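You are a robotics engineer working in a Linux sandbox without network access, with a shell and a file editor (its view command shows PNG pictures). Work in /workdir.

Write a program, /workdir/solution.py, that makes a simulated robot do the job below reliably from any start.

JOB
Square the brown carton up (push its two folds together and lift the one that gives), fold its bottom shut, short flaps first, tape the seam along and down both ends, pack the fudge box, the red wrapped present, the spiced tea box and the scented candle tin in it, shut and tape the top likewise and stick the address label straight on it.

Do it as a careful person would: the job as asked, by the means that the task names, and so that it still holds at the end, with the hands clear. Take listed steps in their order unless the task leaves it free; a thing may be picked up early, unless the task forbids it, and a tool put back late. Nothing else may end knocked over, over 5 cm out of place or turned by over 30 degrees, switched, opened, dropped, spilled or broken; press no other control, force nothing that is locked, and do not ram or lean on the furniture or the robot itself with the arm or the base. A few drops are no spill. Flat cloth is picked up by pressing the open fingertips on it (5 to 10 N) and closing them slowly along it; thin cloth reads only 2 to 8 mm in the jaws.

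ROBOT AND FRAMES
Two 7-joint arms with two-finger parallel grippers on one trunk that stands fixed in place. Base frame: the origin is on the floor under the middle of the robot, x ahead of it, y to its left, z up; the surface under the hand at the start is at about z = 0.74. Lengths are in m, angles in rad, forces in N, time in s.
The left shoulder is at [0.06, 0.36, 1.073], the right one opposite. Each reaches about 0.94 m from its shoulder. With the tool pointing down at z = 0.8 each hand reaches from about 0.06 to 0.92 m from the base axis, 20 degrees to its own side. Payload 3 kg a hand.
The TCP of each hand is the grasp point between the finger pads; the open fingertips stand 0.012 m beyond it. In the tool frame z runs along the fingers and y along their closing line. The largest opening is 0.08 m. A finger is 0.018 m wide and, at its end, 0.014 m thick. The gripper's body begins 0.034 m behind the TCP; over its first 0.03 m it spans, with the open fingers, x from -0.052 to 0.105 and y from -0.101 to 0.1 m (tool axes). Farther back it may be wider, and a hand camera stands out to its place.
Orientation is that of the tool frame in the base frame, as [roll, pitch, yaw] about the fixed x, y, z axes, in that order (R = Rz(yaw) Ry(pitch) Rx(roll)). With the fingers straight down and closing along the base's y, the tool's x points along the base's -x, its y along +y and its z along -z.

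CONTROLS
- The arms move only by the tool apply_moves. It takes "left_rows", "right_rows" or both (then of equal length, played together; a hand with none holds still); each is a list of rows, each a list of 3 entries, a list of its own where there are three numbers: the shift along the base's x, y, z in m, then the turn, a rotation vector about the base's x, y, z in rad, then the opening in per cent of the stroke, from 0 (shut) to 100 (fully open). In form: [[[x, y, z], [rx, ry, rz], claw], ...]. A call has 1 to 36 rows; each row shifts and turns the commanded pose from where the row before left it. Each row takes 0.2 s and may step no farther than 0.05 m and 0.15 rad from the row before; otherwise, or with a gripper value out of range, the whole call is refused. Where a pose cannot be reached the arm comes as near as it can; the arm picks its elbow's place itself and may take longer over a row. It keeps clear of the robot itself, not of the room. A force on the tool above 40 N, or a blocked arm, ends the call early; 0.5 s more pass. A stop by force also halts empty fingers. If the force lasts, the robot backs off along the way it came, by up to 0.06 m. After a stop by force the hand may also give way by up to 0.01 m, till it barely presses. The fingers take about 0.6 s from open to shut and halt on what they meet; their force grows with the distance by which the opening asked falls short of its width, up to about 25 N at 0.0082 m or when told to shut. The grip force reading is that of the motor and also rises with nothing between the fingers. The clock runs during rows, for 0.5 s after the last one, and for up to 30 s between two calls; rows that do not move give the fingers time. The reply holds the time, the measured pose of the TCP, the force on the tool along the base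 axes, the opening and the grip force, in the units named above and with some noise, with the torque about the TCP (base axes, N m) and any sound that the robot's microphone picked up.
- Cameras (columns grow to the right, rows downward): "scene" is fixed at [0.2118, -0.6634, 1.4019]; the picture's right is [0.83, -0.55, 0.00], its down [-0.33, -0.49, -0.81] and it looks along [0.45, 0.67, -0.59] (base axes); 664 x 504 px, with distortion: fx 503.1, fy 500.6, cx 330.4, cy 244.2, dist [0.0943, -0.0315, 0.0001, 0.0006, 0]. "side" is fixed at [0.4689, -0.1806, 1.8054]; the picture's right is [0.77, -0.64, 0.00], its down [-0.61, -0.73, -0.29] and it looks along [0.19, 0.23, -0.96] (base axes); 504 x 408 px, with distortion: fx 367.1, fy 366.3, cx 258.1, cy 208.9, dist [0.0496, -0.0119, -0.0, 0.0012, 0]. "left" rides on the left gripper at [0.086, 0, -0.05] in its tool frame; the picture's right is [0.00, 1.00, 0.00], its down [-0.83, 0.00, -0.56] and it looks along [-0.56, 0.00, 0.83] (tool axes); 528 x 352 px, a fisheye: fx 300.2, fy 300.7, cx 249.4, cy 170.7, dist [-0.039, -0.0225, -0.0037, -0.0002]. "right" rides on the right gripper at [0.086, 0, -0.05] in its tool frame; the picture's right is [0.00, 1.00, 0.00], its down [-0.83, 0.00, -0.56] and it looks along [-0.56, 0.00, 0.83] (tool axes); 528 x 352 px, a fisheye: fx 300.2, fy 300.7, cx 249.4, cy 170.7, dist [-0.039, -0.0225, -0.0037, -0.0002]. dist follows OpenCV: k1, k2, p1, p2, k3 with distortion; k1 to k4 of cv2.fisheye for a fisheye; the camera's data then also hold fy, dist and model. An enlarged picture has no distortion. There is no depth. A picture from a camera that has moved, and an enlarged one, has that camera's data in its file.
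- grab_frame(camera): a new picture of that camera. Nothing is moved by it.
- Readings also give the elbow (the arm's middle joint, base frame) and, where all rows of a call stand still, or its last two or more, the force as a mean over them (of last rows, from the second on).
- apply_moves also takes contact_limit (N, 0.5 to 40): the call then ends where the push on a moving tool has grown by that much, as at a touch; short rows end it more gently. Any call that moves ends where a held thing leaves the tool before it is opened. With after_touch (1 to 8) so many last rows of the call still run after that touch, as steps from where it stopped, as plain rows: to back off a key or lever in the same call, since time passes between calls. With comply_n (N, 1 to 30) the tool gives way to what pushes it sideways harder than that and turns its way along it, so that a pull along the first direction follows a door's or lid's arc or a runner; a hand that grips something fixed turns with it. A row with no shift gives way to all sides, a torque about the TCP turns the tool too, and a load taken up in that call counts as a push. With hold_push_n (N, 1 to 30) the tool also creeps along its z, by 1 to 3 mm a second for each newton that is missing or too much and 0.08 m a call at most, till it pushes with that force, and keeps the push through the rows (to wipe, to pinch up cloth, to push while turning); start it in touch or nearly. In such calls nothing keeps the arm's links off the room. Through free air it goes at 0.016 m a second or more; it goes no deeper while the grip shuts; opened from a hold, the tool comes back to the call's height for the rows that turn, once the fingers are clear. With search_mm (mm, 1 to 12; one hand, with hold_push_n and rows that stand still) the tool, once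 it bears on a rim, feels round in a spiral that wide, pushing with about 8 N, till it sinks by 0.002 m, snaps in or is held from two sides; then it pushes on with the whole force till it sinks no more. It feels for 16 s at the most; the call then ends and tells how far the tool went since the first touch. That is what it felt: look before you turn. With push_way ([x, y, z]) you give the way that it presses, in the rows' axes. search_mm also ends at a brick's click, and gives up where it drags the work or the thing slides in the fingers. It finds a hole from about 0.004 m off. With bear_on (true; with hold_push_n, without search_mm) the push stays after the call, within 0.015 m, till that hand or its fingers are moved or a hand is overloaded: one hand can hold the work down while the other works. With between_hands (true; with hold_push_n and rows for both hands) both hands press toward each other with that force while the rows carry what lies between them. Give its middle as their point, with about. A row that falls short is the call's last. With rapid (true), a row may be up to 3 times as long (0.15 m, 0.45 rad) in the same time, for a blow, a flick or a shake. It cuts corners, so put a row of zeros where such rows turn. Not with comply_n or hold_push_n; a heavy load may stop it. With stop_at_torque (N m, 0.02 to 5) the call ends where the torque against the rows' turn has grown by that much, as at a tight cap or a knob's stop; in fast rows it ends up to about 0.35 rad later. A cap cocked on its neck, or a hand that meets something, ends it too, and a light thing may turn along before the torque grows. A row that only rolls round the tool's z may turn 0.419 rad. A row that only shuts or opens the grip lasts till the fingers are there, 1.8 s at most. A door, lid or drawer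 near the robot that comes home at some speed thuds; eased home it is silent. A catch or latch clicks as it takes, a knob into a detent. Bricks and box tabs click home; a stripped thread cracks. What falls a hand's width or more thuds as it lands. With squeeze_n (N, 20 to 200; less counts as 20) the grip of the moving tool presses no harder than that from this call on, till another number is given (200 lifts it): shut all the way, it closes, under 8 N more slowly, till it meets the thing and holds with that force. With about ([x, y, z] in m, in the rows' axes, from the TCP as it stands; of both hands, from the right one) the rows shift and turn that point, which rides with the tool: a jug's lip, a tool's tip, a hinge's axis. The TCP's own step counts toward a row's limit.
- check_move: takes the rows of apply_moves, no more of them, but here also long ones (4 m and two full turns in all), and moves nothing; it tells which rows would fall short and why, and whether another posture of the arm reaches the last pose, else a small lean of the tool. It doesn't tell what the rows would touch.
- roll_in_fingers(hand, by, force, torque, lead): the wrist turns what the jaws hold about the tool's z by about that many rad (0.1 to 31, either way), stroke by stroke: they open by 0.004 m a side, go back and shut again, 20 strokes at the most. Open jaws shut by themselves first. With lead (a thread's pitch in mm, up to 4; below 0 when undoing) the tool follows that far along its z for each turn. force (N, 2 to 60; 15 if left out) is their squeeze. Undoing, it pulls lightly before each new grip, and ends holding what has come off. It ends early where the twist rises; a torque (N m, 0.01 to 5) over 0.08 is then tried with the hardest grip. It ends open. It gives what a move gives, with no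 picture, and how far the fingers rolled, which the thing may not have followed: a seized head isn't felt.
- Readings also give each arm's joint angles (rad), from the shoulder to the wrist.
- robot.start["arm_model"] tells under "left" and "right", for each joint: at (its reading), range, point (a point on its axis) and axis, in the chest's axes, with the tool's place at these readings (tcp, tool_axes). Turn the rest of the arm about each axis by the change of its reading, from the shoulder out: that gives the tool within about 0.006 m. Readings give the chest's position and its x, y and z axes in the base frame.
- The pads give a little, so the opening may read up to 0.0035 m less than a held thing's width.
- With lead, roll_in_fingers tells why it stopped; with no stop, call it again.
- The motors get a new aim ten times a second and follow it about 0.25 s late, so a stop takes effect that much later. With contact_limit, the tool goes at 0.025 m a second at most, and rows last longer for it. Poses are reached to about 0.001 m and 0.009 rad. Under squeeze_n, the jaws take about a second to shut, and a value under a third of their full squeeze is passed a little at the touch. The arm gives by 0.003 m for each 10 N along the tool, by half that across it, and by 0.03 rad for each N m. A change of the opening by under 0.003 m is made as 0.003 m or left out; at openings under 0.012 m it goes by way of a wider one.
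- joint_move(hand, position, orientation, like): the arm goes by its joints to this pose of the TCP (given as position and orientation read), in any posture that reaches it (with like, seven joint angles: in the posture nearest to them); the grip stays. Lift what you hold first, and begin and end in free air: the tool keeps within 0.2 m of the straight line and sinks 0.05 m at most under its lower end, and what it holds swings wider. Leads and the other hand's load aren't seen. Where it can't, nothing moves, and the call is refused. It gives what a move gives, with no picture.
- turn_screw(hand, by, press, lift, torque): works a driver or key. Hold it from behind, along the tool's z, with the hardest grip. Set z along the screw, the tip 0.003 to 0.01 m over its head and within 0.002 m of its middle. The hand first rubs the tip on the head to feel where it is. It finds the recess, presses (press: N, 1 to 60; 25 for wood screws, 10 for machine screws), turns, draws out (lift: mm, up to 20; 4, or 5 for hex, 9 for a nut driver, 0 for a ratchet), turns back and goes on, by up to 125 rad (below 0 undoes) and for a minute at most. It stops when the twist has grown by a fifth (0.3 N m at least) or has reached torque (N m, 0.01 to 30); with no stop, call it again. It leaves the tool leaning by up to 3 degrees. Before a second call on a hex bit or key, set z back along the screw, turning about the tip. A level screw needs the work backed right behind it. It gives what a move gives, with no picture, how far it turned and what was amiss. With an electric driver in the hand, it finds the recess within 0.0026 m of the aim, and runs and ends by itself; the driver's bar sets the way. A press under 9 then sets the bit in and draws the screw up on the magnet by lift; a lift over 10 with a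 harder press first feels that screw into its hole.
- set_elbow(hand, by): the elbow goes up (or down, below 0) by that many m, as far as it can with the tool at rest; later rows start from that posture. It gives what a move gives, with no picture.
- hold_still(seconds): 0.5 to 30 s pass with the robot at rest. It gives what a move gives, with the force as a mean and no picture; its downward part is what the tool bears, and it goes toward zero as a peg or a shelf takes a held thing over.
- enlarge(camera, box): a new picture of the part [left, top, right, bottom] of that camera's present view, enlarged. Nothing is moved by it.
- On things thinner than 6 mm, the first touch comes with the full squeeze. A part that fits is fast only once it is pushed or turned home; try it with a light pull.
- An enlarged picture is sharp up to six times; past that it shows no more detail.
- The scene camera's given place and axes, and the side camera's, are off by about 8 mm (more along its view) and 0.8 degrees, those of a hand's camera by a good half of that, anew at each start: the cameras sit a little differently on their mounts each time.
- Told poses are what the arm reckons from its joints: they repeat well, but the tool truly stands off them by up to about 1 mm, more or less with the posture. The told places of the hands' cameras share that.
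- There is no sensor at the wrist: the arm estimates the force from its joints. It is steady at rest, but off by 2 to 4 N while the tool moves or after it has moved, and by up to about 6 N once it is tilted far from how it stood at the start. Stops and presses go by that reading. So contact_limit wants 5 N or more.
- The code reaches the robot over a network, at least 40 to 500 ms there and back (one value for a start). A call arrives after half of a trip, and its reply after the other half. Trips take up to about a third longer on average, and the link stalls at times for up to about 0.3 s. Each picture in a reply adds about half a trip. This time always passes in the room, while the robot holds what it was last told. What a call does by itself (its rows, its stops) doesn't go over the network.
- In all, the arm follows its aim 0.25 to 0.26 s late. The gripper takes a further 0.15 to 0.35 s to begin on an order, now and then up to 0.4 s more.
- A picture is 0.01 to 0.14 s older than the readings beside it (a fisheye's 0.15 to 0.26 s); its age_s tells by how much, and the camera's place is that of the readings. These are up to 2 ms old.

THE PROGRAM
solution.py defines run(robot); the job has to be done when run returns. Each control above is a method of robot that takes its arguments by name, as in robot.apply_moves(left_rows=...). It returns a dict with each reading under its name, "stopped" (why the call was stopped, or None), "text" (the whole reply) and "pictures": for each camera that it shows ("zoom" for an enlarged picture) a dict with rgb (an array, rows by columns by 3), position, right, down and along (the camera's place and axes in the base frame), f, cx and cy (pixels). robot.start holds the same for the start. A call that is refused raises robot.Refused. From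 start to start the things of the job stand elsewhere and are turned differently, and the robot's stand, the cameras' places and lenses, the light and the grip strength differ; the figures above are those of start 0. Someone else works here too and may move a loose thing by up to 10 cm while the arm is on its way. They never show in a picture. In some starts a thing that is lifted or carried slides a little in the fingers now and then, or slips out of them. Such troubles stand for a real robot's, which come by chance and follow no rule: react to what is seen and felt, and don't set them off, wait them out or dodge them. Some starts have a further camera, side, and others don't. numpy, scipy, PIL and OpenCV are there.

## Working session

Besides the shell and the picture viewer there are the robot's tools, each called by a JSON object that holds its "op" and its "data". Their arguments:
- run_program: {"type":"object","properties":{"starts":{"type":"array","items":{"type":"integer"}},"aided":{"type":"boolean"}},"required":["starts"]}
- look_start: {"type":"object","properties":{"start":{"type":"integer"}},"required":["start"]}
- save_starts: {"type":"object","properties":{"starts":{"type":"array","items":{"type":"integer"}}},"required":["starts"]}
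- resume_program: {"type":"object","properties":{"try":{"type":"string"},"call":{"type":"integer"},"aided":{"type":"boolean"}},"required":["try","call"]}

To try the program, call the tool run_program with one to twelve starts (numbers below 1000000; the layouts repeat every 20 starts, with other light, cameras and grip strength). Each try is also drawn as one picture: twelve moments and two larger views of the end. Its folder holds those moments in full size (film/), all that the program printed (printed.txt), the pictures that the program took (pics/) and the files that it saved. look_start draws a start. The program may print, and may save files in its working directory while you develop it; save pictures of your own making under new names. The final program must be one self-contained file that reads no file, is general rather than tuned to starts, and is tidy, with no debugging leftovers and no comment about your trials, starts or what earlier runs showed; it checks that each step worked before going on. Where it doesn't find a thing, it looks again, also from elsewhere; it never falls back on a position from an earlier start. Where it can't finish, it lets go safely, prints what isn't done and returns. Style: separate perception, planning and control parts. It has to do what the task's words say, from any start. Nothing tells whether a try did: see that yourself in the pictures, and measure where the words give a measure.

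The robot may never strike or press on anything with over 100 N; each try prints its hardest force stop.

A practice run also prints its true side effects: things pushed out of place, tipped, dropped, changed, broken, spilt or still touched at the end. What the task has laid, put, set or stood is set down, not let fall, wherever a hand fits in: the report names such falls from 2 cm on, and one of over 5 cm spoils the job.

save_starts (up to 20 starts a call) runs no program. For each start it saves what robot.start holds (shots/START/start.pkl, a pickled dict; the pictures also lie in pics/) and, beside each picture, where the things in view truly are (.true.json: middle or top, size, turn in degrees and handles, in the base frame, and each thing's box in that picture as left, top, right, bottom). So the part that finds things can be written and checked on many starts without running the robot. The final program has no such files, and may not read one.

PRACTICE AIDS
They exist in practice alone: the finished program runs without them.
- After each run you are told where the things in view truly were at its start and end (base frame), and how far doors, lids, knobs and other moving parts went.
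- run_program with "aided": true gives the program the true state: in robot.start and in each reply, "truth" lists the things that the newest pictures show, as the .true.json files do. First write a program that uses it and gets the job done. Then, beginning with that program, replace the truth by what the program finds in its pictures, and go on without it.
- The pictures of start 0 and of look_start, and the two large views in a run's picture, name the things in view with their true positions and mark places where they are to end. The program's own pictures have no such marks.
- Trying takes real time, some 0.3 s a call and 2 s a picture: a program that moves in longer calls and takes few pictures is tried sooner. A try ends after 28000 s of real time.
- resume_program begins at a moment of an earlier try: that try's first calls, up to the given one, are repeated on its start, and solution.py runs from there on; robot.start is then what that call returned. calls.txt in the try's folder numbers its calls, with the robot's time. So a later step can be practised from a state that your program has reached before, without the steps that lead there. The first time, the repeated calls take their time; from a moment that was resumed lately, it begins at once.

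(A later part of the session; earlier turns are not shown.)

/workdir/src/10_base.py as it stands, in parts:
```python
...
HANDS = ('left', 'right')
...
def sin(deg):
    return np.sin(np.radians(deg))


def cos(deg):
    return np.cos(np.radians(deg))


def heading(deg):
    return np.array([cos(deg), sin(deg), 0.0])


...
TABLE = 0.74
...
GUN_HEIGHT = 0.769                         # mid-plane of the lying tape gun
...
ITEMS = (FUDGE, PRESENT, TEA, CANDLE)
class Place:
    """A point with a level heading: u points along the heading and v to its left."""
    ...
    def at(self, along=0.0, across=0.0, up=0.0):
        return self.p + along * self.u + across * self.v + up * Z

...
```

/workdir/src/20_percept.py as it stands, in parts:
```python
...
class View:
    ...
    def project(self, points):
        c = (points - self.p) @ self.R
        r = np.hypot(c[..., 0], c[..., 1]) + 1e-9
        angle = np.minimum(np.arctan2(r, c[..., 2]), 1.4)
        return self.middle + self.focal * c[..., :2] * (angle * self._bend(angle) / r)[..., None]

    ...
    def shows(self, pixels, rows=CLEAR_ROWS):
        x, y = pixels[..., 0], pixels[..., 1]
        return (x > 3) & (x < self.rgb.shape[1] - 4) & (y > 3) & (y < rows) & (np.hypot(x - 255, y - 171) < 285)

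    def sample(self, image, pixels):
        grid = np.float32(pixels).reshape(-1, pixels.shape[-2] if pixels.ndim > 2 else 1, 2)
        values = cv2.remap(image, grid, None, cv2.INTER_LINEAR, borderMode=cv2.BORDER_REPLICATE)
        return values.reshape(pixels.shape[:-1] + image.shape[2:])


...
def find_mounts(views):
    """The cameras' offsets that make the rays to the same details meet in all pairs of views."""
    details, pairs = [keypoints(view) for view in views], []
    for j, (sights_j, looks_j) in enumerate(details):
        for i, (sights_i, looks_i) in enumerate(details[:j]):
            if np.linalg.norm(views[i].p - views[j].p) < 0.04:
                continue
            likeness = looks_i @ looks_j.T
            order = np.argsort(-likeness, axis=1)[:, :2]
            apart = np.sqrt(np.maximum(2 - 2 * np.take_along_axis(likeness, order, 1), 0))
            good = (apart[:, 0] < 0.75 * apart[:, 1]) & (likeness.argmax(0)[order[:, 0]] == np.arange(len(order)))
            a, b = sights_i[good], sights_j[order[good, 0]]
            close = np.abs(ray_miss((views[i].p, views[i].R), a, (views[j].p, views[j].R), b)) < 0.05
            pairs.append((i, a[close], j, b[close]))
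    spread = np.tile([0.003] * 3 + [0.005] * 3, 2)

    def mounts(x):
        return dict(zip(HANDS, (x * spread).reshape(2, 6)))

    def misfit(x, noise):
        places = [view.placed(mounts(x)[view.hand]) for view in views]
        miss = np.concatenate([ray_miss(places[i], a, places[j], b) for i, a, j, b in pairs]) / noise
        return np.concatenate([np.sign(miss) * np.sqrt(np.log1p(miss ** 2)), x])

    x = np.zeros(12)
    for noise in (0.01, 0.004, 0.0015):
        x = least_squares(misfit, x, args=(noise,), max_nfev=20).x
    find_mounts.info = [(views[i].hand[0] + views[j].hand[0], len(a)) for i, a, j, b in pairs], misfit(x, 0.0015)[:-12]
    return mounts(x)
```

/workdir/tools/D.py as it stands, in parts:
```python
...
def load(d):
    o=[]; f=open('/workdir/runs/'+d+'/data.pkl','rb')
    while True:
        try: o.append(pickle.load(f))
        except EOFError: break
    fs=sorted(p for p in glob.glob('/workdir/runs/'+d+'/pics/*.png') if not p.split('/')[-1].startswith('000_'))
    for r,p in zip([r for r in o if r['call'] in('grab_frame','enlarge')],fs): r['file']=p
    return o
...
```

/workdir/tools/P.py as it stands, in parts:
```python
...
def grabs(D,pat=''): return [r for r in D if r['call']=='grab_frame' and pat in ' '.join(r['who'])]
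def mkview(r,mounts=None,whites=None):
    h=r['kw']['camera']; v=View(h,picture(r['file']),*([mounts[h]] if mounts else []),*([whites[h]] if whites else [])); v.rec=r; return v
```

```bash
cd /workdir; cat src/80_truth.py src/90_dev.py; cat dev/t1.py; cat tools/b.sh tools/D.py tools/P.py tools/mont.py tools/pics.py; ls runs | tail -20; nproc; free -g
```

```text
class Eyes:
    def __init__(s, arms): s.arms = arms
    def view(s, hand): return s.arms.picture(hand)
    def flat_carton(s, views, near): return true_flat()
    def carton(s, views, near, state): return true_carton(near)
    def gun(s, views):
        t = TRUTH.get('red tape gun', dict(centre=[0.65,-0.416], yaw=8.5)); return Place([*t['centre'][:2], GUN_HEIGHT], t['yaw'])
    def item(s, views, item, near=None):
        t = TRUTH[item.name]; return Place(np.array(t['centre']) + item.height / 2 * Z, 0 if item.round else wrap(t['yaw'], 180))
    def label(s, views):
        t = TRUTH['address label']; return Place(t['centre'], t['yaw'] + 90)
    def calibrate(s, views): pass
import sys, time, traceback, pickle
_DATA = open('data.pkl', 'wb')
np.set_printoptions(precision=4, suppress=True, linewidth=200)
_LOG = open('log.txt', 'w'); TRUTH = {}; FRESH = {}
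def log(*a): print(*a, file=_LOG, flush=True)
def true_flat():
    t = TRUTH['brown carton']; return Place([*(np.array(t['centre']) + 0.075 * heading(t['yaw']))[:2], TABLE], t['yaw'] + 90)
def true_wall():
    w = [(180 - t['now'] if 'back' in n else t['now']) for n, t in FRESH.items() if n.endswith('wall') and 'now' in t]
    return w[0] if w else 90
def true_carton(near):
    t = TRUTH['brown carton']; c = np.array(t['centre']); sg = 1 if c[2] > 0.83 else -1; w = true_wall(); yaw = t['yaw']
    m = c + HALF_SHORT * heading(yaw + sg * w)
    if 'brown carton back wall' in FRESH: m = (c + FRESH['brown carton back wall']['centre']) / 2
    if 'brown carton left wall' in FRESH and 'brown carton right wall' in FRESH:
        d = np.array(FRESH['brown carton right wall']['centre']) - FRESH['brown carton left wall']['centre']; yaw = np.degrees(np.arctan2(d[1], d[0]))
    return Carton([*m[:2], RIM_ON_FLAPS if sg > 0 else RIM_ON_BOTTOM], wrap(yaw, 180, near.yaw), sg * (w - 90))
def state():
    o = []; c = FRESH.get('brown carton')
    if c: o.append('C%s y%s t%s' % (c['centre'], c['yaw'], c['tilt']))
    o += sorted('%s=%.0f' % (''.join(w[0] for w in n.split()[2:-1]) + ('W' if n.endswith('wall') else ''), t['now']) for n, t in FRESH.items() if n.startswith('brown carton ') and 'now' in t)
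    o += ['%s%s y%s t%s' % (n.split()[-1][:3] if 'gun' in n or 'label' in n else n[:5], t['centre'], t['yaw'], t['tilt']) for n, t in FRESH.items() if n in WATCH]
    return ' '.join(o)
WATCH = set()
class Spy:
    def __init__(s, r, n0=0): s.r = r; s.start = r.start; s.Refused = r.Refused; s.n = n0; s.last = {}; s.el = dict(left=0, right=0); s.note(r.start)
    def note(s, reply):
        if reply.get('truth') is not None:
            FRESH.clear(); FRESH.update({t['name']: t for t in reply['truth']}); TRUTH.update(FRESH)
    def __getattr__(s, name):
        def call(**kw):
            reply = getattr(s.r, name)(**kw); s.n += 1; s.note(reply)
            f = sys._getframe(1); who = []
            while f:
                if isinstance(f.f_locals.get('self'), Job): who.append('%s:%d' % (f.f_code.co_name, f.f_lineno))
                f = f.f_back
            extra = [l for l in reply['text'].split('\n') if not l.startswith(('time', 'left_', 'right_', 'chest', 'left joints', 'right joints', 'stops so far'))]
            if name == 'apply_moves':
                hs = ' '.join('%s%s o%.1f' % (h[0].upper(), np.round(reply[h + '_force']).astype(int).tolist(), reply[h + '_opening'] * 1000) for h in HANDS) + ' q%.2f g%.0f' % (reply['right_torque'][1], reply['right_grip_force'])
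                log(s.n, 't%.0f' % reply['time'], who[0] if who else '', hs, '|', state(), *(['!!', reply['stopped']] if reply['stopped'] else []), *[e[:200] for e in extra])
            elif name == 'joint_move': log(s.n, 't%.0f' % reply['time'], 'joint_move', kw['hand'], s.last[kw['hand'] + '_joint angles'], reply[kw['hand'] + '_joint angles'], *[e[:150] for e in extra])
            else: log(s.n, name, kw.get('camera', ''), who[:2], state())
            s.last.update({k: v for k, v in reply.items() if k not in ('pictures', 'truth', 'arm_model')})
            pickle.dump(dict(s.last, n=s.n, call=name, kw={k: v for k, v in kw.items() if 'rows' not in k}, who=who, fresh=dict(FRESH), known=dict(TRUTH) if name == 'grab_frame' else None), _DATA); _DATA.flush()
            s.el = {h: reply.get(h + '_elbow', s.el[h]) for h in HANDS}
            return reply
        return call
def run(robot):
    job = Job(Spy(robot, CALL0)); steps = job.steps()
    try: main(job, steps)
    except Exception as e: log("EXC", repr(e)[:200], [(f.name, f.lineno) for f in traceback.extract_tb(e.__traceback__)][2:]); print(repr(e)[:150])
def play(job, steps, a=0, b=99):
    for i, (name, f) in list(enumerate(steps))[a:b]:
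        log('=====', i, name); WATCH.clear()
        WATCH.update([name[9:]] if name.startswith('pack') else ['address label'] if 'label' in name else ['red tape gun']); f()
CALL0 = 0
def main(job, steps): play(job, steps)
import re
def short(t):
    s=[float(v) for v in re.findall(r'short by ([0-9.]+) m',t)]
    return (' %2.0f%s'%(max(s)*1000,'a' if 'other arm' in t else ' ')) if s else '  . '
def main(job,steps):
    a=job.arms; out=open('o.txt','w'); r=a.robot.r
    for rim,x in ((RIM_ON_BOTTOM,0.582),(RIM_ON_BOTTOM,0.57),(RIM_ON_FLAPS,0.595)):
      for yaw in (-18,-13,-7):
        c=Carton((x,-0.087,rim),yaw)
        a.travel(left=park_pose('left'))
        a.move(right=[gun_pose(c,0.075,0.011,62),gun_pose(c,-0.095,0.011,62)],may_stop=True)
        a.travel(left=top_hold(c,0,0.058,40,0.004),height=0.9)
        o=''
        for along,across,lean in ((0.065,0.005,18),(0.065,0.005,26),(0.065,0.005,34),(0.075,0.02,26),(0.075,0.03,18)):
            rows,_=a._rows({'left':[top_hold(c,along,across,lean,0.03),top_hold(c,along,across,lean,0.0)]},0.05,0.15,0)
            o+=short(r.check_move(left_rows=rows['left'])['text'])
        a.move(left=top_hold(c,0.075,0.02,26,0.0)); o+=' |'
        for th in (19,24,30):
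            marks=[(-0.136,0.011,62,0),(-0.136,0.004,45,0),(-0.132,-0.003,th,0),(-0.119,-0.003,th,0),(-0.119,-0.06,th,0),(-0.1235,-0.06,51,0),(-0.145,-0.06,58,0),(-0.235,-0.05,80,0)]
            rows,_=a._rows({'right':[gun_pose(c,*m) for m in marks]},0.05,0.15,0)
            o+=short(r.check_move(right_rows=rows['right'][:36])['text'])
        print(rim,x,yaw,o,a.reading['left_elbow'],a.reading['right_elbow'],file=out,flush=True)
#!/bin/bash
# b.sh [extra files] : truth-based dev build
cd /workdir; cat src/10_base.py src/30_plan.py src/40_control.py src/50_job.py src/80_truth.py src/90_dev.py "$@" > solution.py; python3 -m py_compile solution.py
import pickle, glob, json, numpy as np, cv2
def load(d):
    o=[]; f=open('/workdir/runs/'+d+'/data.pkl','rb')
    while True:
        try: o.append(pickle.load(f))
        except EOFError: break
    fs=sorted(p for p in glob.glob('/workdir/runs/'+d+'/pics/*.png') if not p.split('/')[-1].startswith('000_'))
    for r,p in zip([r for r in o if r['call'] in('grab_frame','enlarge')],fs): r['file']=p
    return o
def picture(path):
    p=json.load(open(path[:-4]+'.json')); p['rgb']=cv2.imread(path)[:,:,::-1].copy(); return p
import sys, time; sys.path.insert(0,'/workdir/tools'); from D import *
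import os
exec(''.join(open('/workdir/src/'+f).read() for f in ('10_base.py','20_percept.py','30_plan.py')))
np.set_printoptions(precision=2,suppress=True,linewidth=200)
def grabs(D,pat=''): return [r for r in D if r['call']=='grab_frame' and pat in ' '.join(r['who'])]
def mkview(r,mounts=None,whites=None):
    h=r['kw']['camera']; v=View(h,picture(r['file']),*([mounts[h]] if mounts else []),*([whites[h]] if whites else [])); v.rec=r; return v
import sys, cv2, numpy as np
def montage(paths, out, cols=2, scale=1.0, labels=True):
    ims=[cv2.imread(p) for p in paths]
    ims=[cv2.resize(i,None,fx=scale,fy=scale,interpolation=cv2.INTER_CUBIC if scale>1 else cv2.INTER_AREA) for i in ims]
    h=max(i.shape[0] for i in ims); w=max(i.shape[1] for i in ims)
    rows=(len(ims)+cols-1)//cols
    M=np.zeros((rows*h,cols*w,3),np.uint8)
    for k,i in enumerate(ims):
        i=i.copy()
        if labels:
            t='/'.join(paths[k].split('/')[-3:])[-34:]
            cv2.putText(i,t,(3,13),0,0.42,(0,0,0),3); cv2.putText(i,t,(3,13),0,0.42,(0,255,255),1)
        M[(k//cols)*h:(k//cols)*h+i.shape[0],(k%cols)*w:(k%cols)*w+i.shape[1]]=i
    cv2.imwrite(out,M)
if __name__=='__main__':
    montage(sys.argv[4:],sys.argv[1],int(sys.argv[2]),float(sys.argv[3]))
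"""pics.py rundir pattern : files of the pictures whose log line holds the pattern"""
import sys,glob,re
def pics(d,pat):
    f=sorted(p for p in glob.glob(d+'/pics/*.png') if not p.split('/')[-1].startswith('000_'))
    l=[x for x in open(d+'/log.txt') if ' grab_frame ' in x or ' enlarge ' in x]
    return [p for p,x in zip(f,l) if re.search(pat,x)]
if __name__=='__main__': print(' '.join(pics(sys.argv[1],sys.argv[2])))
066_start11
066_start4
066_start7
067_start1
068_start0
068_start11
068_start2
068_start3
068_start5
068_start6
069_start26
069_start28
069_start29
069_start30
069_start32
069_start33
069_start34
069_start35
069_start36
069_start37
2
               total        used        free      shared  buff/cache   available
Mem:               3           0           3           0           0           3
Swap:              0           0           0
```

```bash
cd /workdir; cat > /tmp/l.py <<'E'
exec(open('/workdir/tools/P.py').read())
D=load('069_start26')
for i,r in enumerate(grabs(D)): print(i,r['kw']['camera'],r['file'].split('/')[-1],[w.split(':')[0] for w in r['who']][1:])
E
python3 /tmp/l.py; cat /tmp/c.py
```

```text
0 left 002_left.png ['lay_out']
1 right 003_right.png ['lay_out']
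2 left 006_left.png ['lay_out']
3 right 007_right.png ['lay_out']
4 left 009_left.png ['lay_out']
5 right 010_right.png ['lay_out']
6 left 013_left.png ['lay_out']
7 right 014_right.png ['lay_out']
8 left 016_left.png ['lay_out']
9 right 017_right.png ['lay_out']
10 left 020_left.png ['find_flat', 'lay_out']
11 right 021_right.png ['find_flat', 'lay_out']
12 left 029_left.png ['find_flat', 'lay_out']
13 right 030_right.png ['find_flat', 'lay_out']
14 left 051_left.png ['find_carton', 'bring_to_work_place']
15 right 052_right.png ['find_carton', 'bring_to_work_place']
16 left 063_left.png ['find_carton', 'close_bottom']
17 right 064_right.png ['find_carton', 'close_bottom']
18 left 070_left.png ['find_carton', 'close_bottom']
19 right 071_right.png ['find_carton', 'close_bottom']
20 left 078_left.png ['find_carton', 'shut_and_tape', 'close_bottom']
21 right 079_right.png ['find_carton', 'shut_and_tape', 'close_bottom']
22 right 097_right.png ['shut_and_tape', 'close_bottom']
23 right 100_right.png ['take_gun', 'shut_and_tape', 'close_bottom']
24 left 146_left.png ['shut_and_tape', 'close_bottom']
25 right 147_right.png ['shut_and_tape', 'close_bottom']
26 left 150_left.png ['find_carton', 'shut_and_tape', 'close_bottom']
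27 right 151_right.png ['find_carton', 'shut_and_tape', 'close_bottom']
28 left 167_left.png ['find_carton', 'open_top']
29 right 168_right.png ['find_carton', 'open_top']
30 left 175_left.png ['find_carton', 'open_top']
31 right 176_right.png ['find_carton', 'open_top']
32 left 178_left.png ['pack', '<lambda>']
33 left 180_left.png ['<lambda>']
34 left 187_left.png ['<lambda>']
35 left 192_left.png ['<lambda>']
36 left 195_left.png ['pack', '<lambda>']
37 left 197_left.png ['<lambda>']
38 left 202_left.png ['<lambda>']
39 left 208_left.png ['<lambda>']
40 left 210_left.png ['pack', '<lambda>']
41 left 212_left.png ['<lambda>']
42 left 218_left.png ['<lambda>']
43 left 223_left.png ['<lambda>']
44 left 226_left.png ['pack', '<lambda>']
45 left 228_left.png ['<lambda>']
46 left 234_left.png ['<lambda>']
47 left 239_left.png ['<lambda>']
48 left 241_left.png ['find_carton', 'close_top']
49 right 242_right.png ['find_carton', 'close_top']
50 left 249_left.png ['find_carton', 'shut_and_tape', 'close_top']
51 right 250_right.png ['find_carton', 'shut_and_tape', 'close_top']
52 right 265_right.png ['shut_and_tape', 'close_top']
53 right 269_right.png ['take_gun', 'shut_and_tape', 'close_top']
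54 left 312_left.png ['shut_and_tape', 'close_top']
55 right 313_right.png ['shut_and_tape', 'close_top']
56 left 315_left.png ['find_carton', 'shut_and_tape', 'close_top']
57 right 316_right.png ['find_carton', 'shut_and_tape', 'close_top']
58 left 319_left.png ['stick_label']
59 left 321_left.png []
60 left 327_left.png []
61 left 342_left.png ['find_carton', 'stick_label']
62 right 343_right.png ['find_carton', 'stick_label']
exec(open('/workdir/tools/P.py').read())
for d in sys.argv[1:]:
    D=load(d); V=[mkview(r) for r in grabs(D)[:14]]; t=time.time()
    for sub in (V[:10],V[4:14],[v for v in V if v.hand=='left']+V[1:2],V):
        m=find_mounts(sub); n,res=find_mounts.info
        print(d[-2:],*[np.r_[m[h][:3]*1000,np.degrees(m[h][3:])] for h in HANDS],{k:sum(c for kk,c in n if kk in (k,k[::-1])) for k in ('ll','rr','lr')},'inl %.2f'%np.mean(np.abs(res)<0.83),'%.1fs'%(time.time()-t))
```

```bash
cd /workdir; P=runs/069_start26/pics; python3 tools/mont.py /tmp/m.png 4 0.9 $P/0{20,29}_left.png $P/0{21,30}_right.png $P/051_left.png $P/052_right.png $P/063_left.png $P/064_right.png $P/070_left.png $P/071_right.png $P/078_left.png $P/079_right.png $P/097_right.png $P/100_right.png $P/146_left.png $P/147_right.png
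```

```text
(no output)
```

View /tmp/m.png

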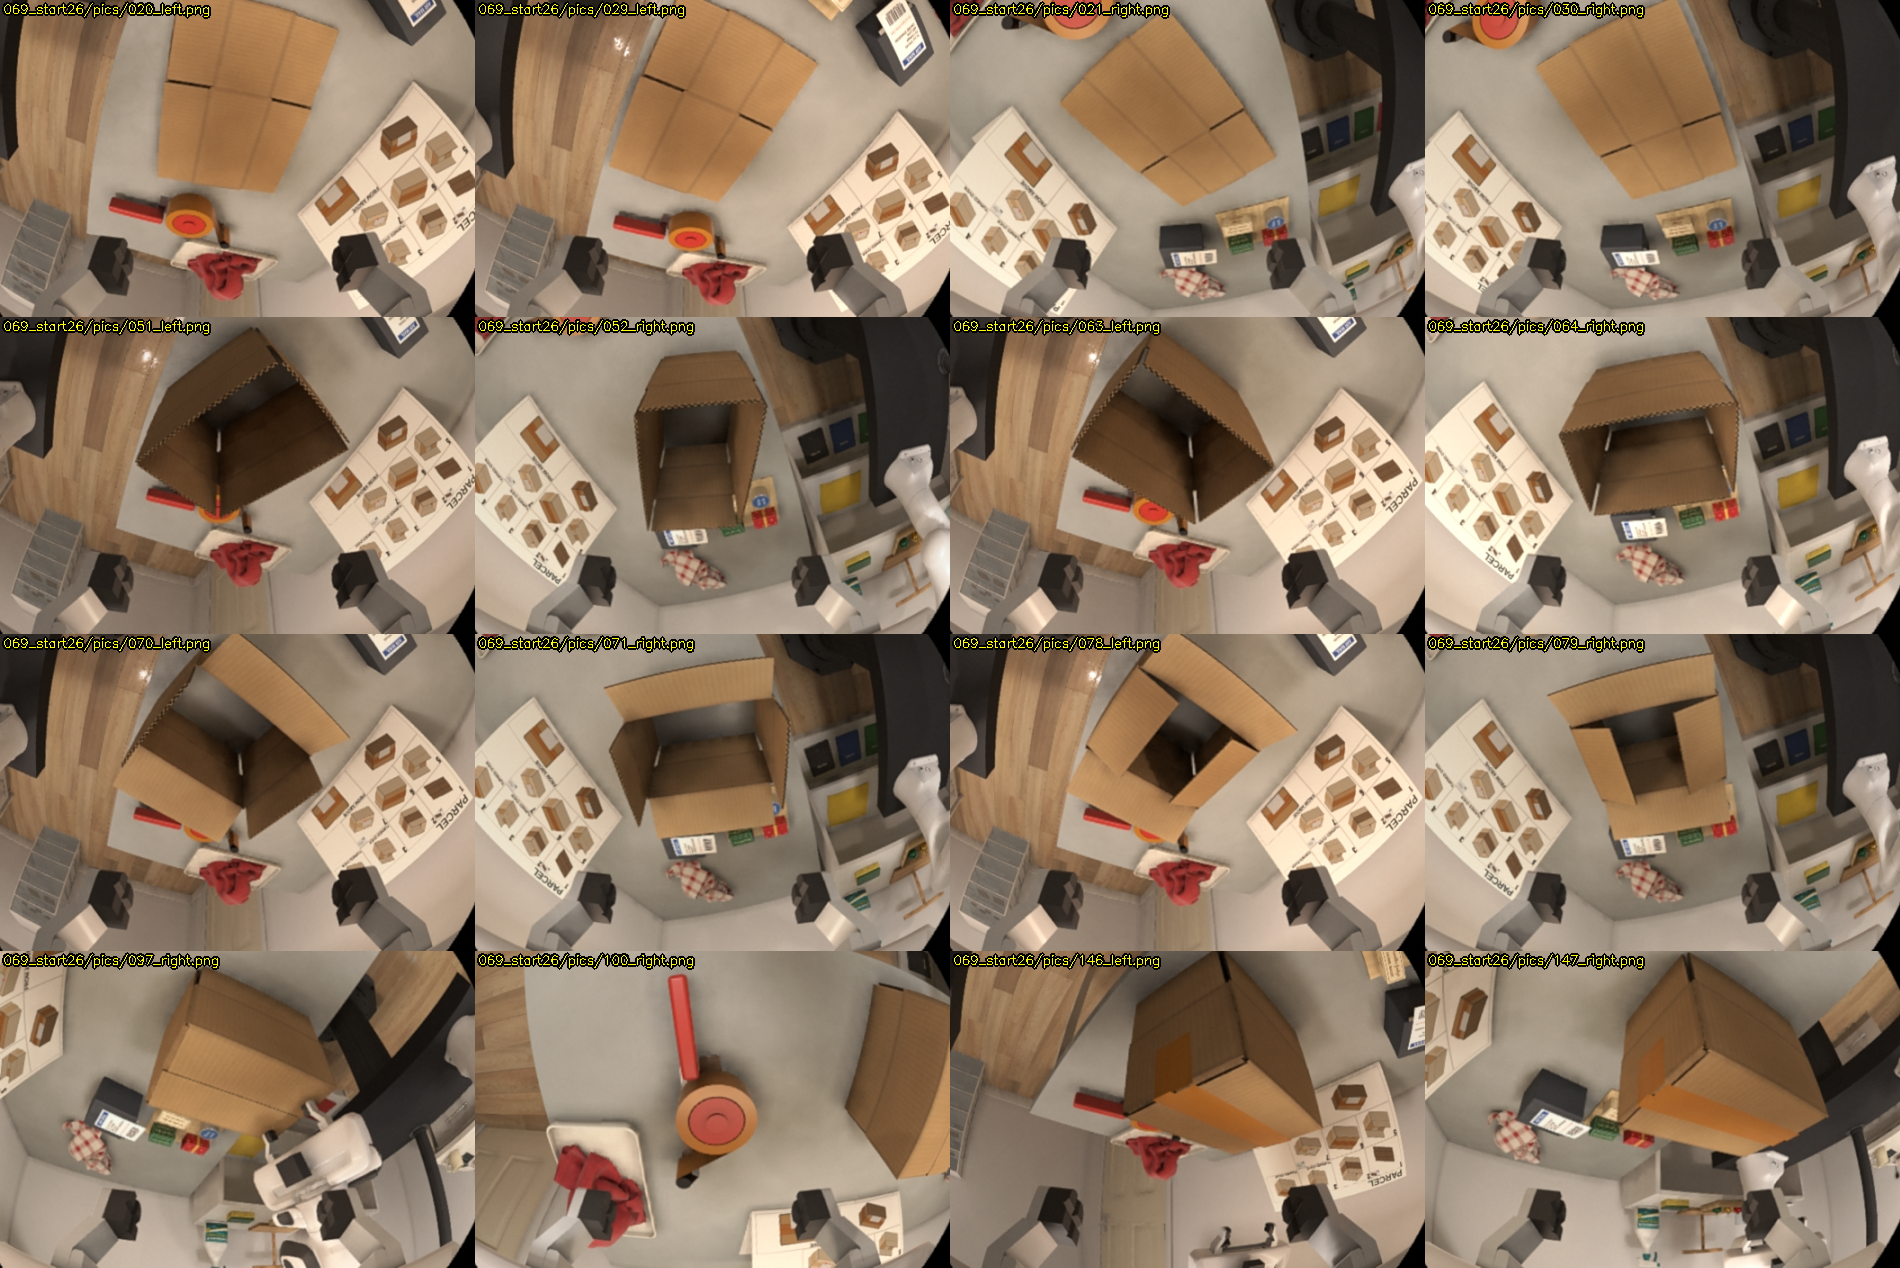

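```bash
cd /workdir; P=runs/069_start26/pics; python3 tools/mont.py /tmp/m.png 4 0.9 $P/150_left.png $P/168_right.png $P/175_left.png $P/176_right.png $P/178_left.png $P/180_left.png $P/187_left.png $P/192_left.png $P/226_left.png $P/239_left.png $P/241_left.png $P/250_right.png $P/319_left.png $P/321_left.png $P/327_left.png $P/343_right.png
```

```text
(no output)
```

View /tmp/m.png

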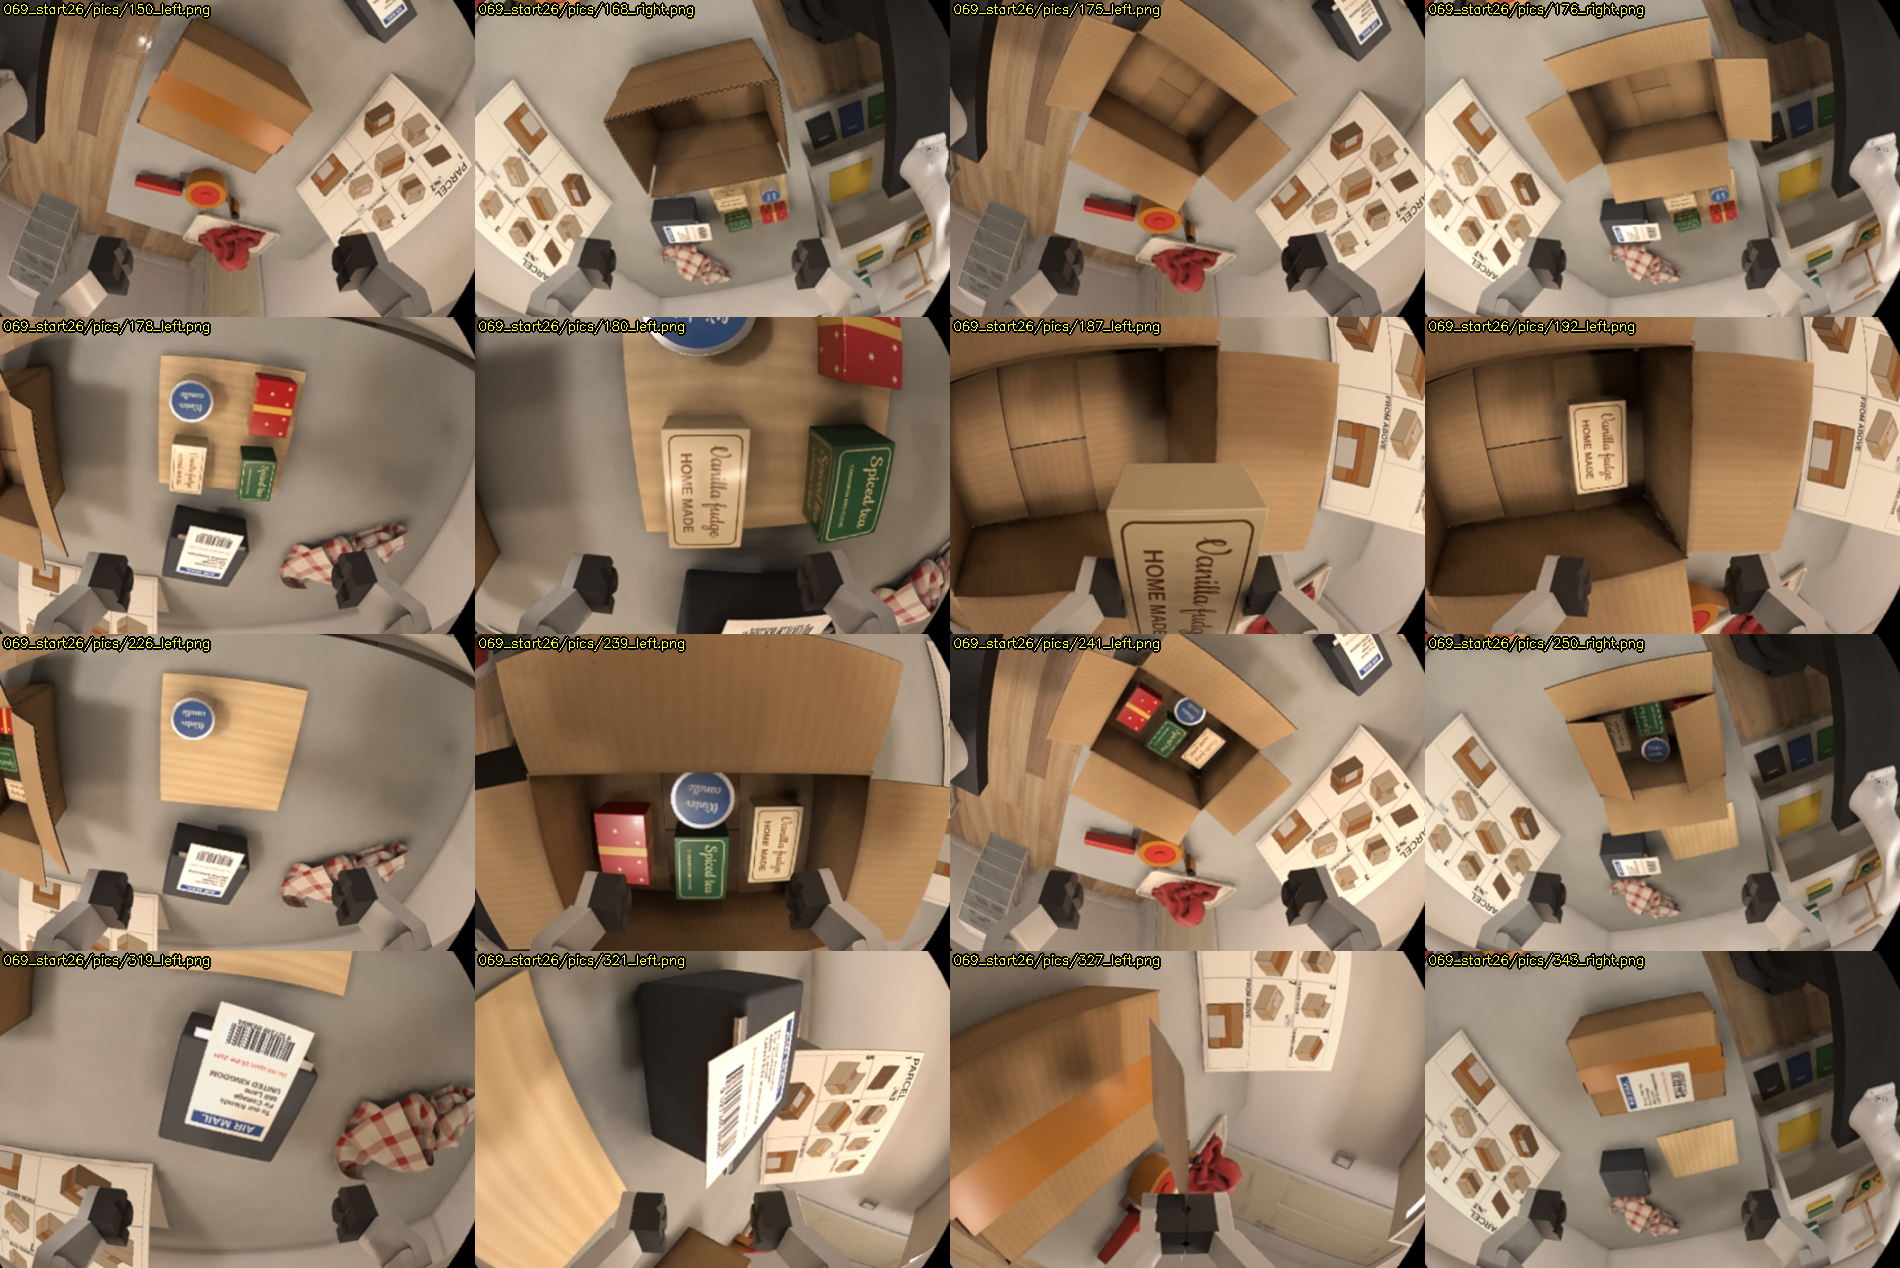

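```bash
cd /workdir; sed -i '/find_mounts.info/d; s/spread = np.tile(\[0.003\] \* 3/spread = np.tile([0.004] * 3/' src/20_percept.py
cat > /tmp/cal.py <<'E'
exec(open('/workdir/tools/P.py').read())
for d in sorted(glob.glob('/workdir/runs/069*')):
    d=d.split('/')[-1]; D=load(d); V=[mkview(r) for r in grabs(D)[:12]]
    m=find_mounts(V); pickle.dump(m,open('/workdir/runs/%s/mounts.pkl'%d,'wb'))
    G=grabs(D); o=''
    g=np.stack(np.meshgrid(np.arange(0.46,0.87,0.01),np.arange(-0.5,0.5,0.01),[TABLE]),-1).reshape(-1,3)
    for h in HANDS:
        L=[]
        for r in G:
            if r['kw']['camera']!=h: continue
            v=mkview(r,m); px=v.project(g); px=px[v.shows(px)]
            if len(px)<300: continue
            c=v.sample(v.log,px); ch=np.c_[c[:,0]-c[:,1],c[:,1]-c[:,2],c[:,1]]
            sat=ch[:,0]+ch[:,1]; k=(sat<np.percentile(sat,50))&(ch[:,2]>np.percentile(ch[:,2],25)); L.append(np.median(ch[k],0))
        L=np.array(L); o+=' %s %s sd %s'%(h[0],np.median(L,0),L[:7].std(0))
    print(d[-2:],o)
E
python3 /tmp/cal.py; python3 - <<'E'
import sys; sys.path.insert(0,'/workdir/tools')
from D import *
D=load('069_start26'); G=[r for r in D if r['call']=='grab_frame']
for n,t in G[18]['known'].items(): print(n,{k:v for k,v in t.items() if k not in('name','box','boxes')})
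E
```

```text
26  l [0.1  0.13 5.03] sd [0.   0.   0.06] r [0.07 0.12 5.08] sd [0.   0.   0.04]
28  l [0.09 0.11 4.99] sd [0.   0.   0.05] r [0.02 0.08 5.18] sd [0.   0.   0.07]
29  l [0.06 0.1  5.18] sd [0.   0.   0.03] r [0.09 0.11 5.24] sd [0.   0.   0.04]
30  l [0.14 0.16 4.97] sd [0.   0.   0.03] r [0.09 0.14 4.88] sd [0.   0.   0.05]
32  l [0.15 0.17 5.13] sd [0.   0.   0.06] r [0.11 0.12 5.08] sd [0.   0.   0.06]
33  l [0.08 0.1  5.  ] sd [0.   0.   0.06] r [0.08 0.11 5.09] sd [0.   0.   0.04]
34  l [0.09 0.13 5.11] sd [0.   0.   0.06] r [0.09 0.13 5.17] sd [0.   0.   0.06]
35  l [0.09 0.11 5.18] sd [0.   0.   0.03] r [0.13 0.13 5.1 ] sd [0.   0.   0.06]
36  l [0.13 0.11 5.01] sd [0.   0.   0.02] r [0.11 0.13 5.13] sd [0.   0.   0.05]
37  l [0.08 0.13 5.29] sd [0.   0.   0.03] r [0.06 0.11 5.08] sd [0.   0.   0.03]
brown carton {'centre': [0.619, -0.017, 0.866], 'size': [0.22, 0.101, 0.004], 'yaw': 166.0, 'tilt': 90, 'foot_top_z': [0.816, 0.917]}
fudge box {'centre': [0.637, 0.201, 0.761], 'size': [0.075, 0.044, 0.03], 'yaw': -9.0, 'tilt': 0, 'foot_top_z': [0.746, 0.776]}
brown carton inside {'top': [0.6, -0.091, 0.911], 'size': [0.208, 0.138], 'yaw': 166.0}
red wrapped present {'centre': [0.55, 0.305, 0.763], 'size': [0.07, 0.046, 0.034], 'yaw': -7.0, 'tilt': 0, 'foot_top_z': [0.746, 0.78]}
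spiced tea box {'centre': [0.65, 0.292, 0.765], 'size': [0.066, 0.046, 0.038], 'yaw': -4.0, 'tilt': 0, 'foot_top_z': [0.746, 0.784]}
scented candle tin {'centre': [0.54, 0.212, 0.764], 'size': [0.052, 0.052, 0.037], 'yaw': -97.0, 'tilt': 0, 'foot_top_z': [0.746, 0.783]}
address label {'centre': [0.765, 0.223, 0.815], 'size': [0.076, 0.114, 0.0], 'yaw': -107.0, 'tilt': 0, 'foot_top_z': [0.814, 0.816]}
plywood mat {'centre': [0.595, 0.252, 0.743], 'size': [0.18, 0.19, 0.006], 'yaw': -97.0, 'tilt': 0, 'foot_top_z': [0.74, 0.746]}
brown carton back bottom flap {'centre': [0.565, -0.196, 0.935], 'handles': [[0.524, -0.213, 0.949]], 'moves': 'turns', 'axis': [-0.97, 0.25, 0.0], 'pivot': [0.574, -0.164, 0.917], 'now': -62.3, 'shut_open': [90.0, 0.0]}
brown carton front bottom flap {'centre': [0.628, 0.016, 0.935], 'handles': [[0.669, 0.033, 0.948]], 'moves': 'turns', 'axis': [0.97, -0.25, 0.0], 'pivot': [0.619, -0.017, 0.917], 'now': -62.6, 'shut_open': [90.0, 0.0]}
brown carton left bottom flap {'centre': [0.705, -0.118, 0.951], 'handles': [[0.698, -0.141, 0.981]], 'moves': 'turns', 'axis': [-0.3, -0.95, 0.0], 'pivot': [0.705, -0.118, 0.913], 'now': 0.0, 'shut_open': [90.0, 0.0]}
brown carton right bottom flap {'centre': [0.488, -0.062, 0.951], 'handles': [[0.495, -0.04, 0.981]], 'moves': 'turns', 'axis': [0.3, 0.95, 0.0], 'pivot': [0.488, -0.062, 0.913], 'now': -0.0, 'shut_open': [90.0, 0.0]}
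label feeder {'centre': [0.79, 0.215, 0.777], 'size': [0.12, 0.118, 0.075], 'yaw': -107.0, 'tilt': 0, 'foot_top_z': [0.74, 0.815]}
brown carton back wall {'centre': [0.574, -0.164, 0.866], 'moves': 'turns', 'axis': [0.0, 0.0, 1.0], 'pivot': [0.468, -0.135, 0.866], 'now': 93.1, 'shut_open': [90.0, 0.0]}
brown carton left wall {'centre': [0.705, -0.118, 0.866], 'moves': 'turns', 'axis': [0.0, 0.0, 1.0], 'pivot': [0.681, -0.189, 0.866], 'now': 86.9, 'shut_open': [90.0, 0.0]}
brown carton right wall {'centre': [0.488, -0.063, 0.866], 'moves': 'turns', 'axis': [0.0, 0.0, 1.0], 'pivot': [0.512, 0.009, 0.866], 'now': 86.9, 'shut_open': [90.0, 0.0]}
red tape gun {'centre': [0.648, -0.414, 0.769], 'size': [0.307, 0.125, 0.058], 'yaw': 7.0, 'tilt': 0, 'foot_top_z': [0.74, 0.798], 'handles': [[0.557, -0.442, 0.769]]}
brown carton left top flap {'centre': [0.706, -0.117, 0.782], 'handles': [[0.706, -0.117, 0.752]], 'moves': 'turns', 'axis': [0.29, 0.96, 0.0], 'pivot': [0.706, -0.117, 0.82], 'now': 0.0, 'shut_open': [90.0, 0.0]}
brown carton right top flap {'centre': [0.53, -0.196, 0.782], 'handles': [[0.53, -0.196, 0.752]], 'moves': 'turns', 'axis': [0.93, -0.36, 0.0], 'pivot': [0.53, -0.196, 0.82], 'now': 0.6, 'shut_open': [90.0, 0.0]}
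brown carton back top flap {'centre': [0.574, -0.164, 0.778], 'handles': [[0.574, -0.163, 0.748]], 'moves': 'turns', 'axis': [0.97, -0.25, 0.0], 'pivot': [0.574, -0.164, 0.816], 'now': 0.2, 'shut_open': [90.0, 0.0]}
brown carton front top flap {'centre': [0.619, -0.017, 0.778], 'handles': [[0.619, -0.017, 0.748]], 'moves': 'turns', 'axis': [-0.97, 0.25, 0.0], 'pivot': [0.619, -0.017, 0.816], 'now': 0.5, 'shut_open': [90.0, 0.0]}
```

```bash
cd /workdir; cat >> src/20_percept.py <<'E'


def table_white(views):
    """The log colour of the grey table top, which serves as these views' white."""
    table = np.stack(np.meshgrid(np.arange(0.46, 0.87, 0.01), np.arange(-0.5, 0.5, 0.01), [TABLE]), -1).reshape(-1, 3)
    colours = []
    for view in views:
        pixels = view.project(table)
        colours.append(view.sample(view.log, pixels[view.shows(pixels)]))
    colours = np.concatenate(colours)
    tint, light = colours[:, 0] - colours[:, 2], colours[:, 1]
    return np.median(colours[(tint < np.median(tint)) & (light > np.percentile(light, 25))], axis=0)
E
cat >> tools/P.py <<'E'
def setup(d):
    D=load(d); G=grabs(D); f='/workdir/runs/%s/mounts.pkl'%d
    if not os.path.exists(f): pickle.dump(find_mounts([mkview(r) for r in G[:12]]),open(f,'wb'))
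    m=pickle.load(open(f,'rb')); w={h:table_white([mkview(r,m) for r in G[:10] if r['kw']['camera']==h]) for h in HANDS}
    return D,G,(lambda r: mkview(r,m,w))
def runs(pat='069*'): return [d.split('/')[-1] for d in sorted(glob.glob('/workdir/runs/'+pat))]
def true_flat(K):
    t=K['brown carton']; return Place([*(np.array(t['centre']) + 0.075 * heading(t['yaw']))[:2], TABLE], t['yaw'] + 90)
E
cat > /tmp/col.py <<'E'
exec(open('/workdir/tools/P.py').read())
S={}
def add(n,v,pts):
    px=v.project(pts); px=px[v.shows(px)]
    if len(px)<len(pts)*0.9: return
    c=v.sample(v.log,px); S.setdefault(n,[]).append(np.c_[c[:,0]-c[:,1],c[:,1]-c[:,2],c[:,1]])
def rect(P,l,w,up=0): 
    a,b=np.meshgrid(np.linspace(-l/2,l/2,14),np.linspace(-w/2,w/2,10)); return P.p+a.reshape(-1,1)*P.u+b.reshape(-1,1)*P.v+up*Z
for d in runs():
    D,G,mk=setup(d)
    for r in G[4:12]:
        v=mk(r); K=G[11]['known']
        if r in G[10:12] or 1: add('card',v,rect(true_flat(K),.23,.35,.007))
        for it in ITEMS:
            t=K[it.name]; add(it.name,v,rect(Place(t['centre'],t['yaw']),*((0.03,0.03) if it.round else (it.length-.006,it.width-.006)),it.height/2))
        t=K['address label']; add('label',v,rect(Place(t['centre'],t['yaw']+90),.1,.066))
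        t=K['plywood mat']; add('mat',v,rect(Place(t['centre'],t['yaw']),.004,.17,.003))
        t=K['red tape gun']; g=Place([*t['centre'][:2],GUN_HEIGHT],t['yaw'])
        add('handle',v,rect(Place(g.at(-.09,-.017),g.yaw),.1,.012,.015)); add('hub',v,rect(Place(g.at(.032,.008),g.yaw),.04,.04,.027))
        a=np.linspace(0,360,60); add('roll',v,np.array([g.at(.032+.047*cos(k),.008+.047*sin(k),.024) for k in a]))
    for r in grabs(D,'close_bottom')[:2]:
        pass
for n,L in S.items():
    c=np.concatenate(L); med=np.array([np.median(l,0) for l in L])
    print('%-20s'%n,len(L),*['%s %s (med %.2f..%.2f)'%(k,np.percentile(c[:,i],[5,25,50,75,95]),med[:,i].min(),med[:,i].max()) for i,k in enumerate('abL')])
E
python3 /tmp/col.py
```

```text
fudge box            40 a [-0.01  0.05  0.07  0.09  0.14] (med -0.03..0.10) b [0.12 0.13 0.14 0.15 0.19] (med 0.13..0.16) L [-0.03  0.11  0.17  0.24  0.31] (med 0.08..0.30)
spiced tea box       30 a [-0.51 -0.38 -0.27 -0.19 -0.1 ] (med -0.36..-0.17) b [0.18 0.22 0.25 0.28 0.32] (med 0.22..0.30) L [-0.56 -0.47 -0.36 -0.23 -0.09] (med -0.50..-0.22)
label                30 a [-0.13 -0.08 -0.06 -0.04 -0.  ] (med -0.13..-0.03) b [-0.28 -0.08 -0.04 -0.03 -0.01] (med -0.12..-0.02) L [-0.23  0.18  0.34  0.4   0.46] (med 0.25..0.45)
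card                 48 a [0.19 0.2  0.21 0.22 0.24] (med 0.20..0.23) b [0.27 0.29 0.3  0.31 0.32] (med 0.29..0.31) L [-0.36 -0.27 -0.21 -0.16 -0.09] (med -0.36..-0.09)
hub                  40 a [0.68 0.74 0.8  0.97 1.05] (med 0.70..1.03) b [0.01 0.04 0.06 0.08 0.12] (med 0.01..0.11) L [-1.03 -0.82 -0.64 -0.54 -0.44] (med -1.04..-0.41)
roll                 31 a [0.25 0.31 0.34 0.36 0.39] (med 0.31..0.39) b [0.27 0.4  0.51 0.59 0.74] (med 0.40..0.69) L [-0.26 -0.22 -0.17 -0.11 -0.01] (med -0.26..-0.05)
scented candle tin   30 a [-0.24 -0.18 -0.13 -0.09 -0.07] (med -0.22..-0.07) b [-0.36 -0.29 -0.24 -0.16 -0.12] (med -0.33..-0.11) L [-0.5  -0.35 -0.15  0.12  0.38] (med -0.44..0.47)
mat                  24 a [0.09 0.11 0.11 0.12 0.13] (med 0.09..0.12) b [0.13 0.16 0.18 0.2  0.22] (med 0.16..0.21) L [-0.24 -0.09 -0.03  0.03  0.1 ] (med -0.18..0.06)
handle               29 a [0.59 0.71 0.78 0.83 0.9 ] (med 0.72..0.83) b [-0.01  0.01  0.03  0.04  0.06] (med -0.00..0.05) L [-0.76 -0.69 -0.61 -0.49 -0.33] (med -0.73..-0.40)
red wrapped present  7 a [0.15 0.33 0.53 0.7  1.33] (med 0.48..1.26) b [-0.08 -0.07 -0.05 -0.    0.33] (med -0.06..-0.01) L [-1.34 -0.68 -0.44 -0.16  0.08] (med -1.29..-0.31)
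```

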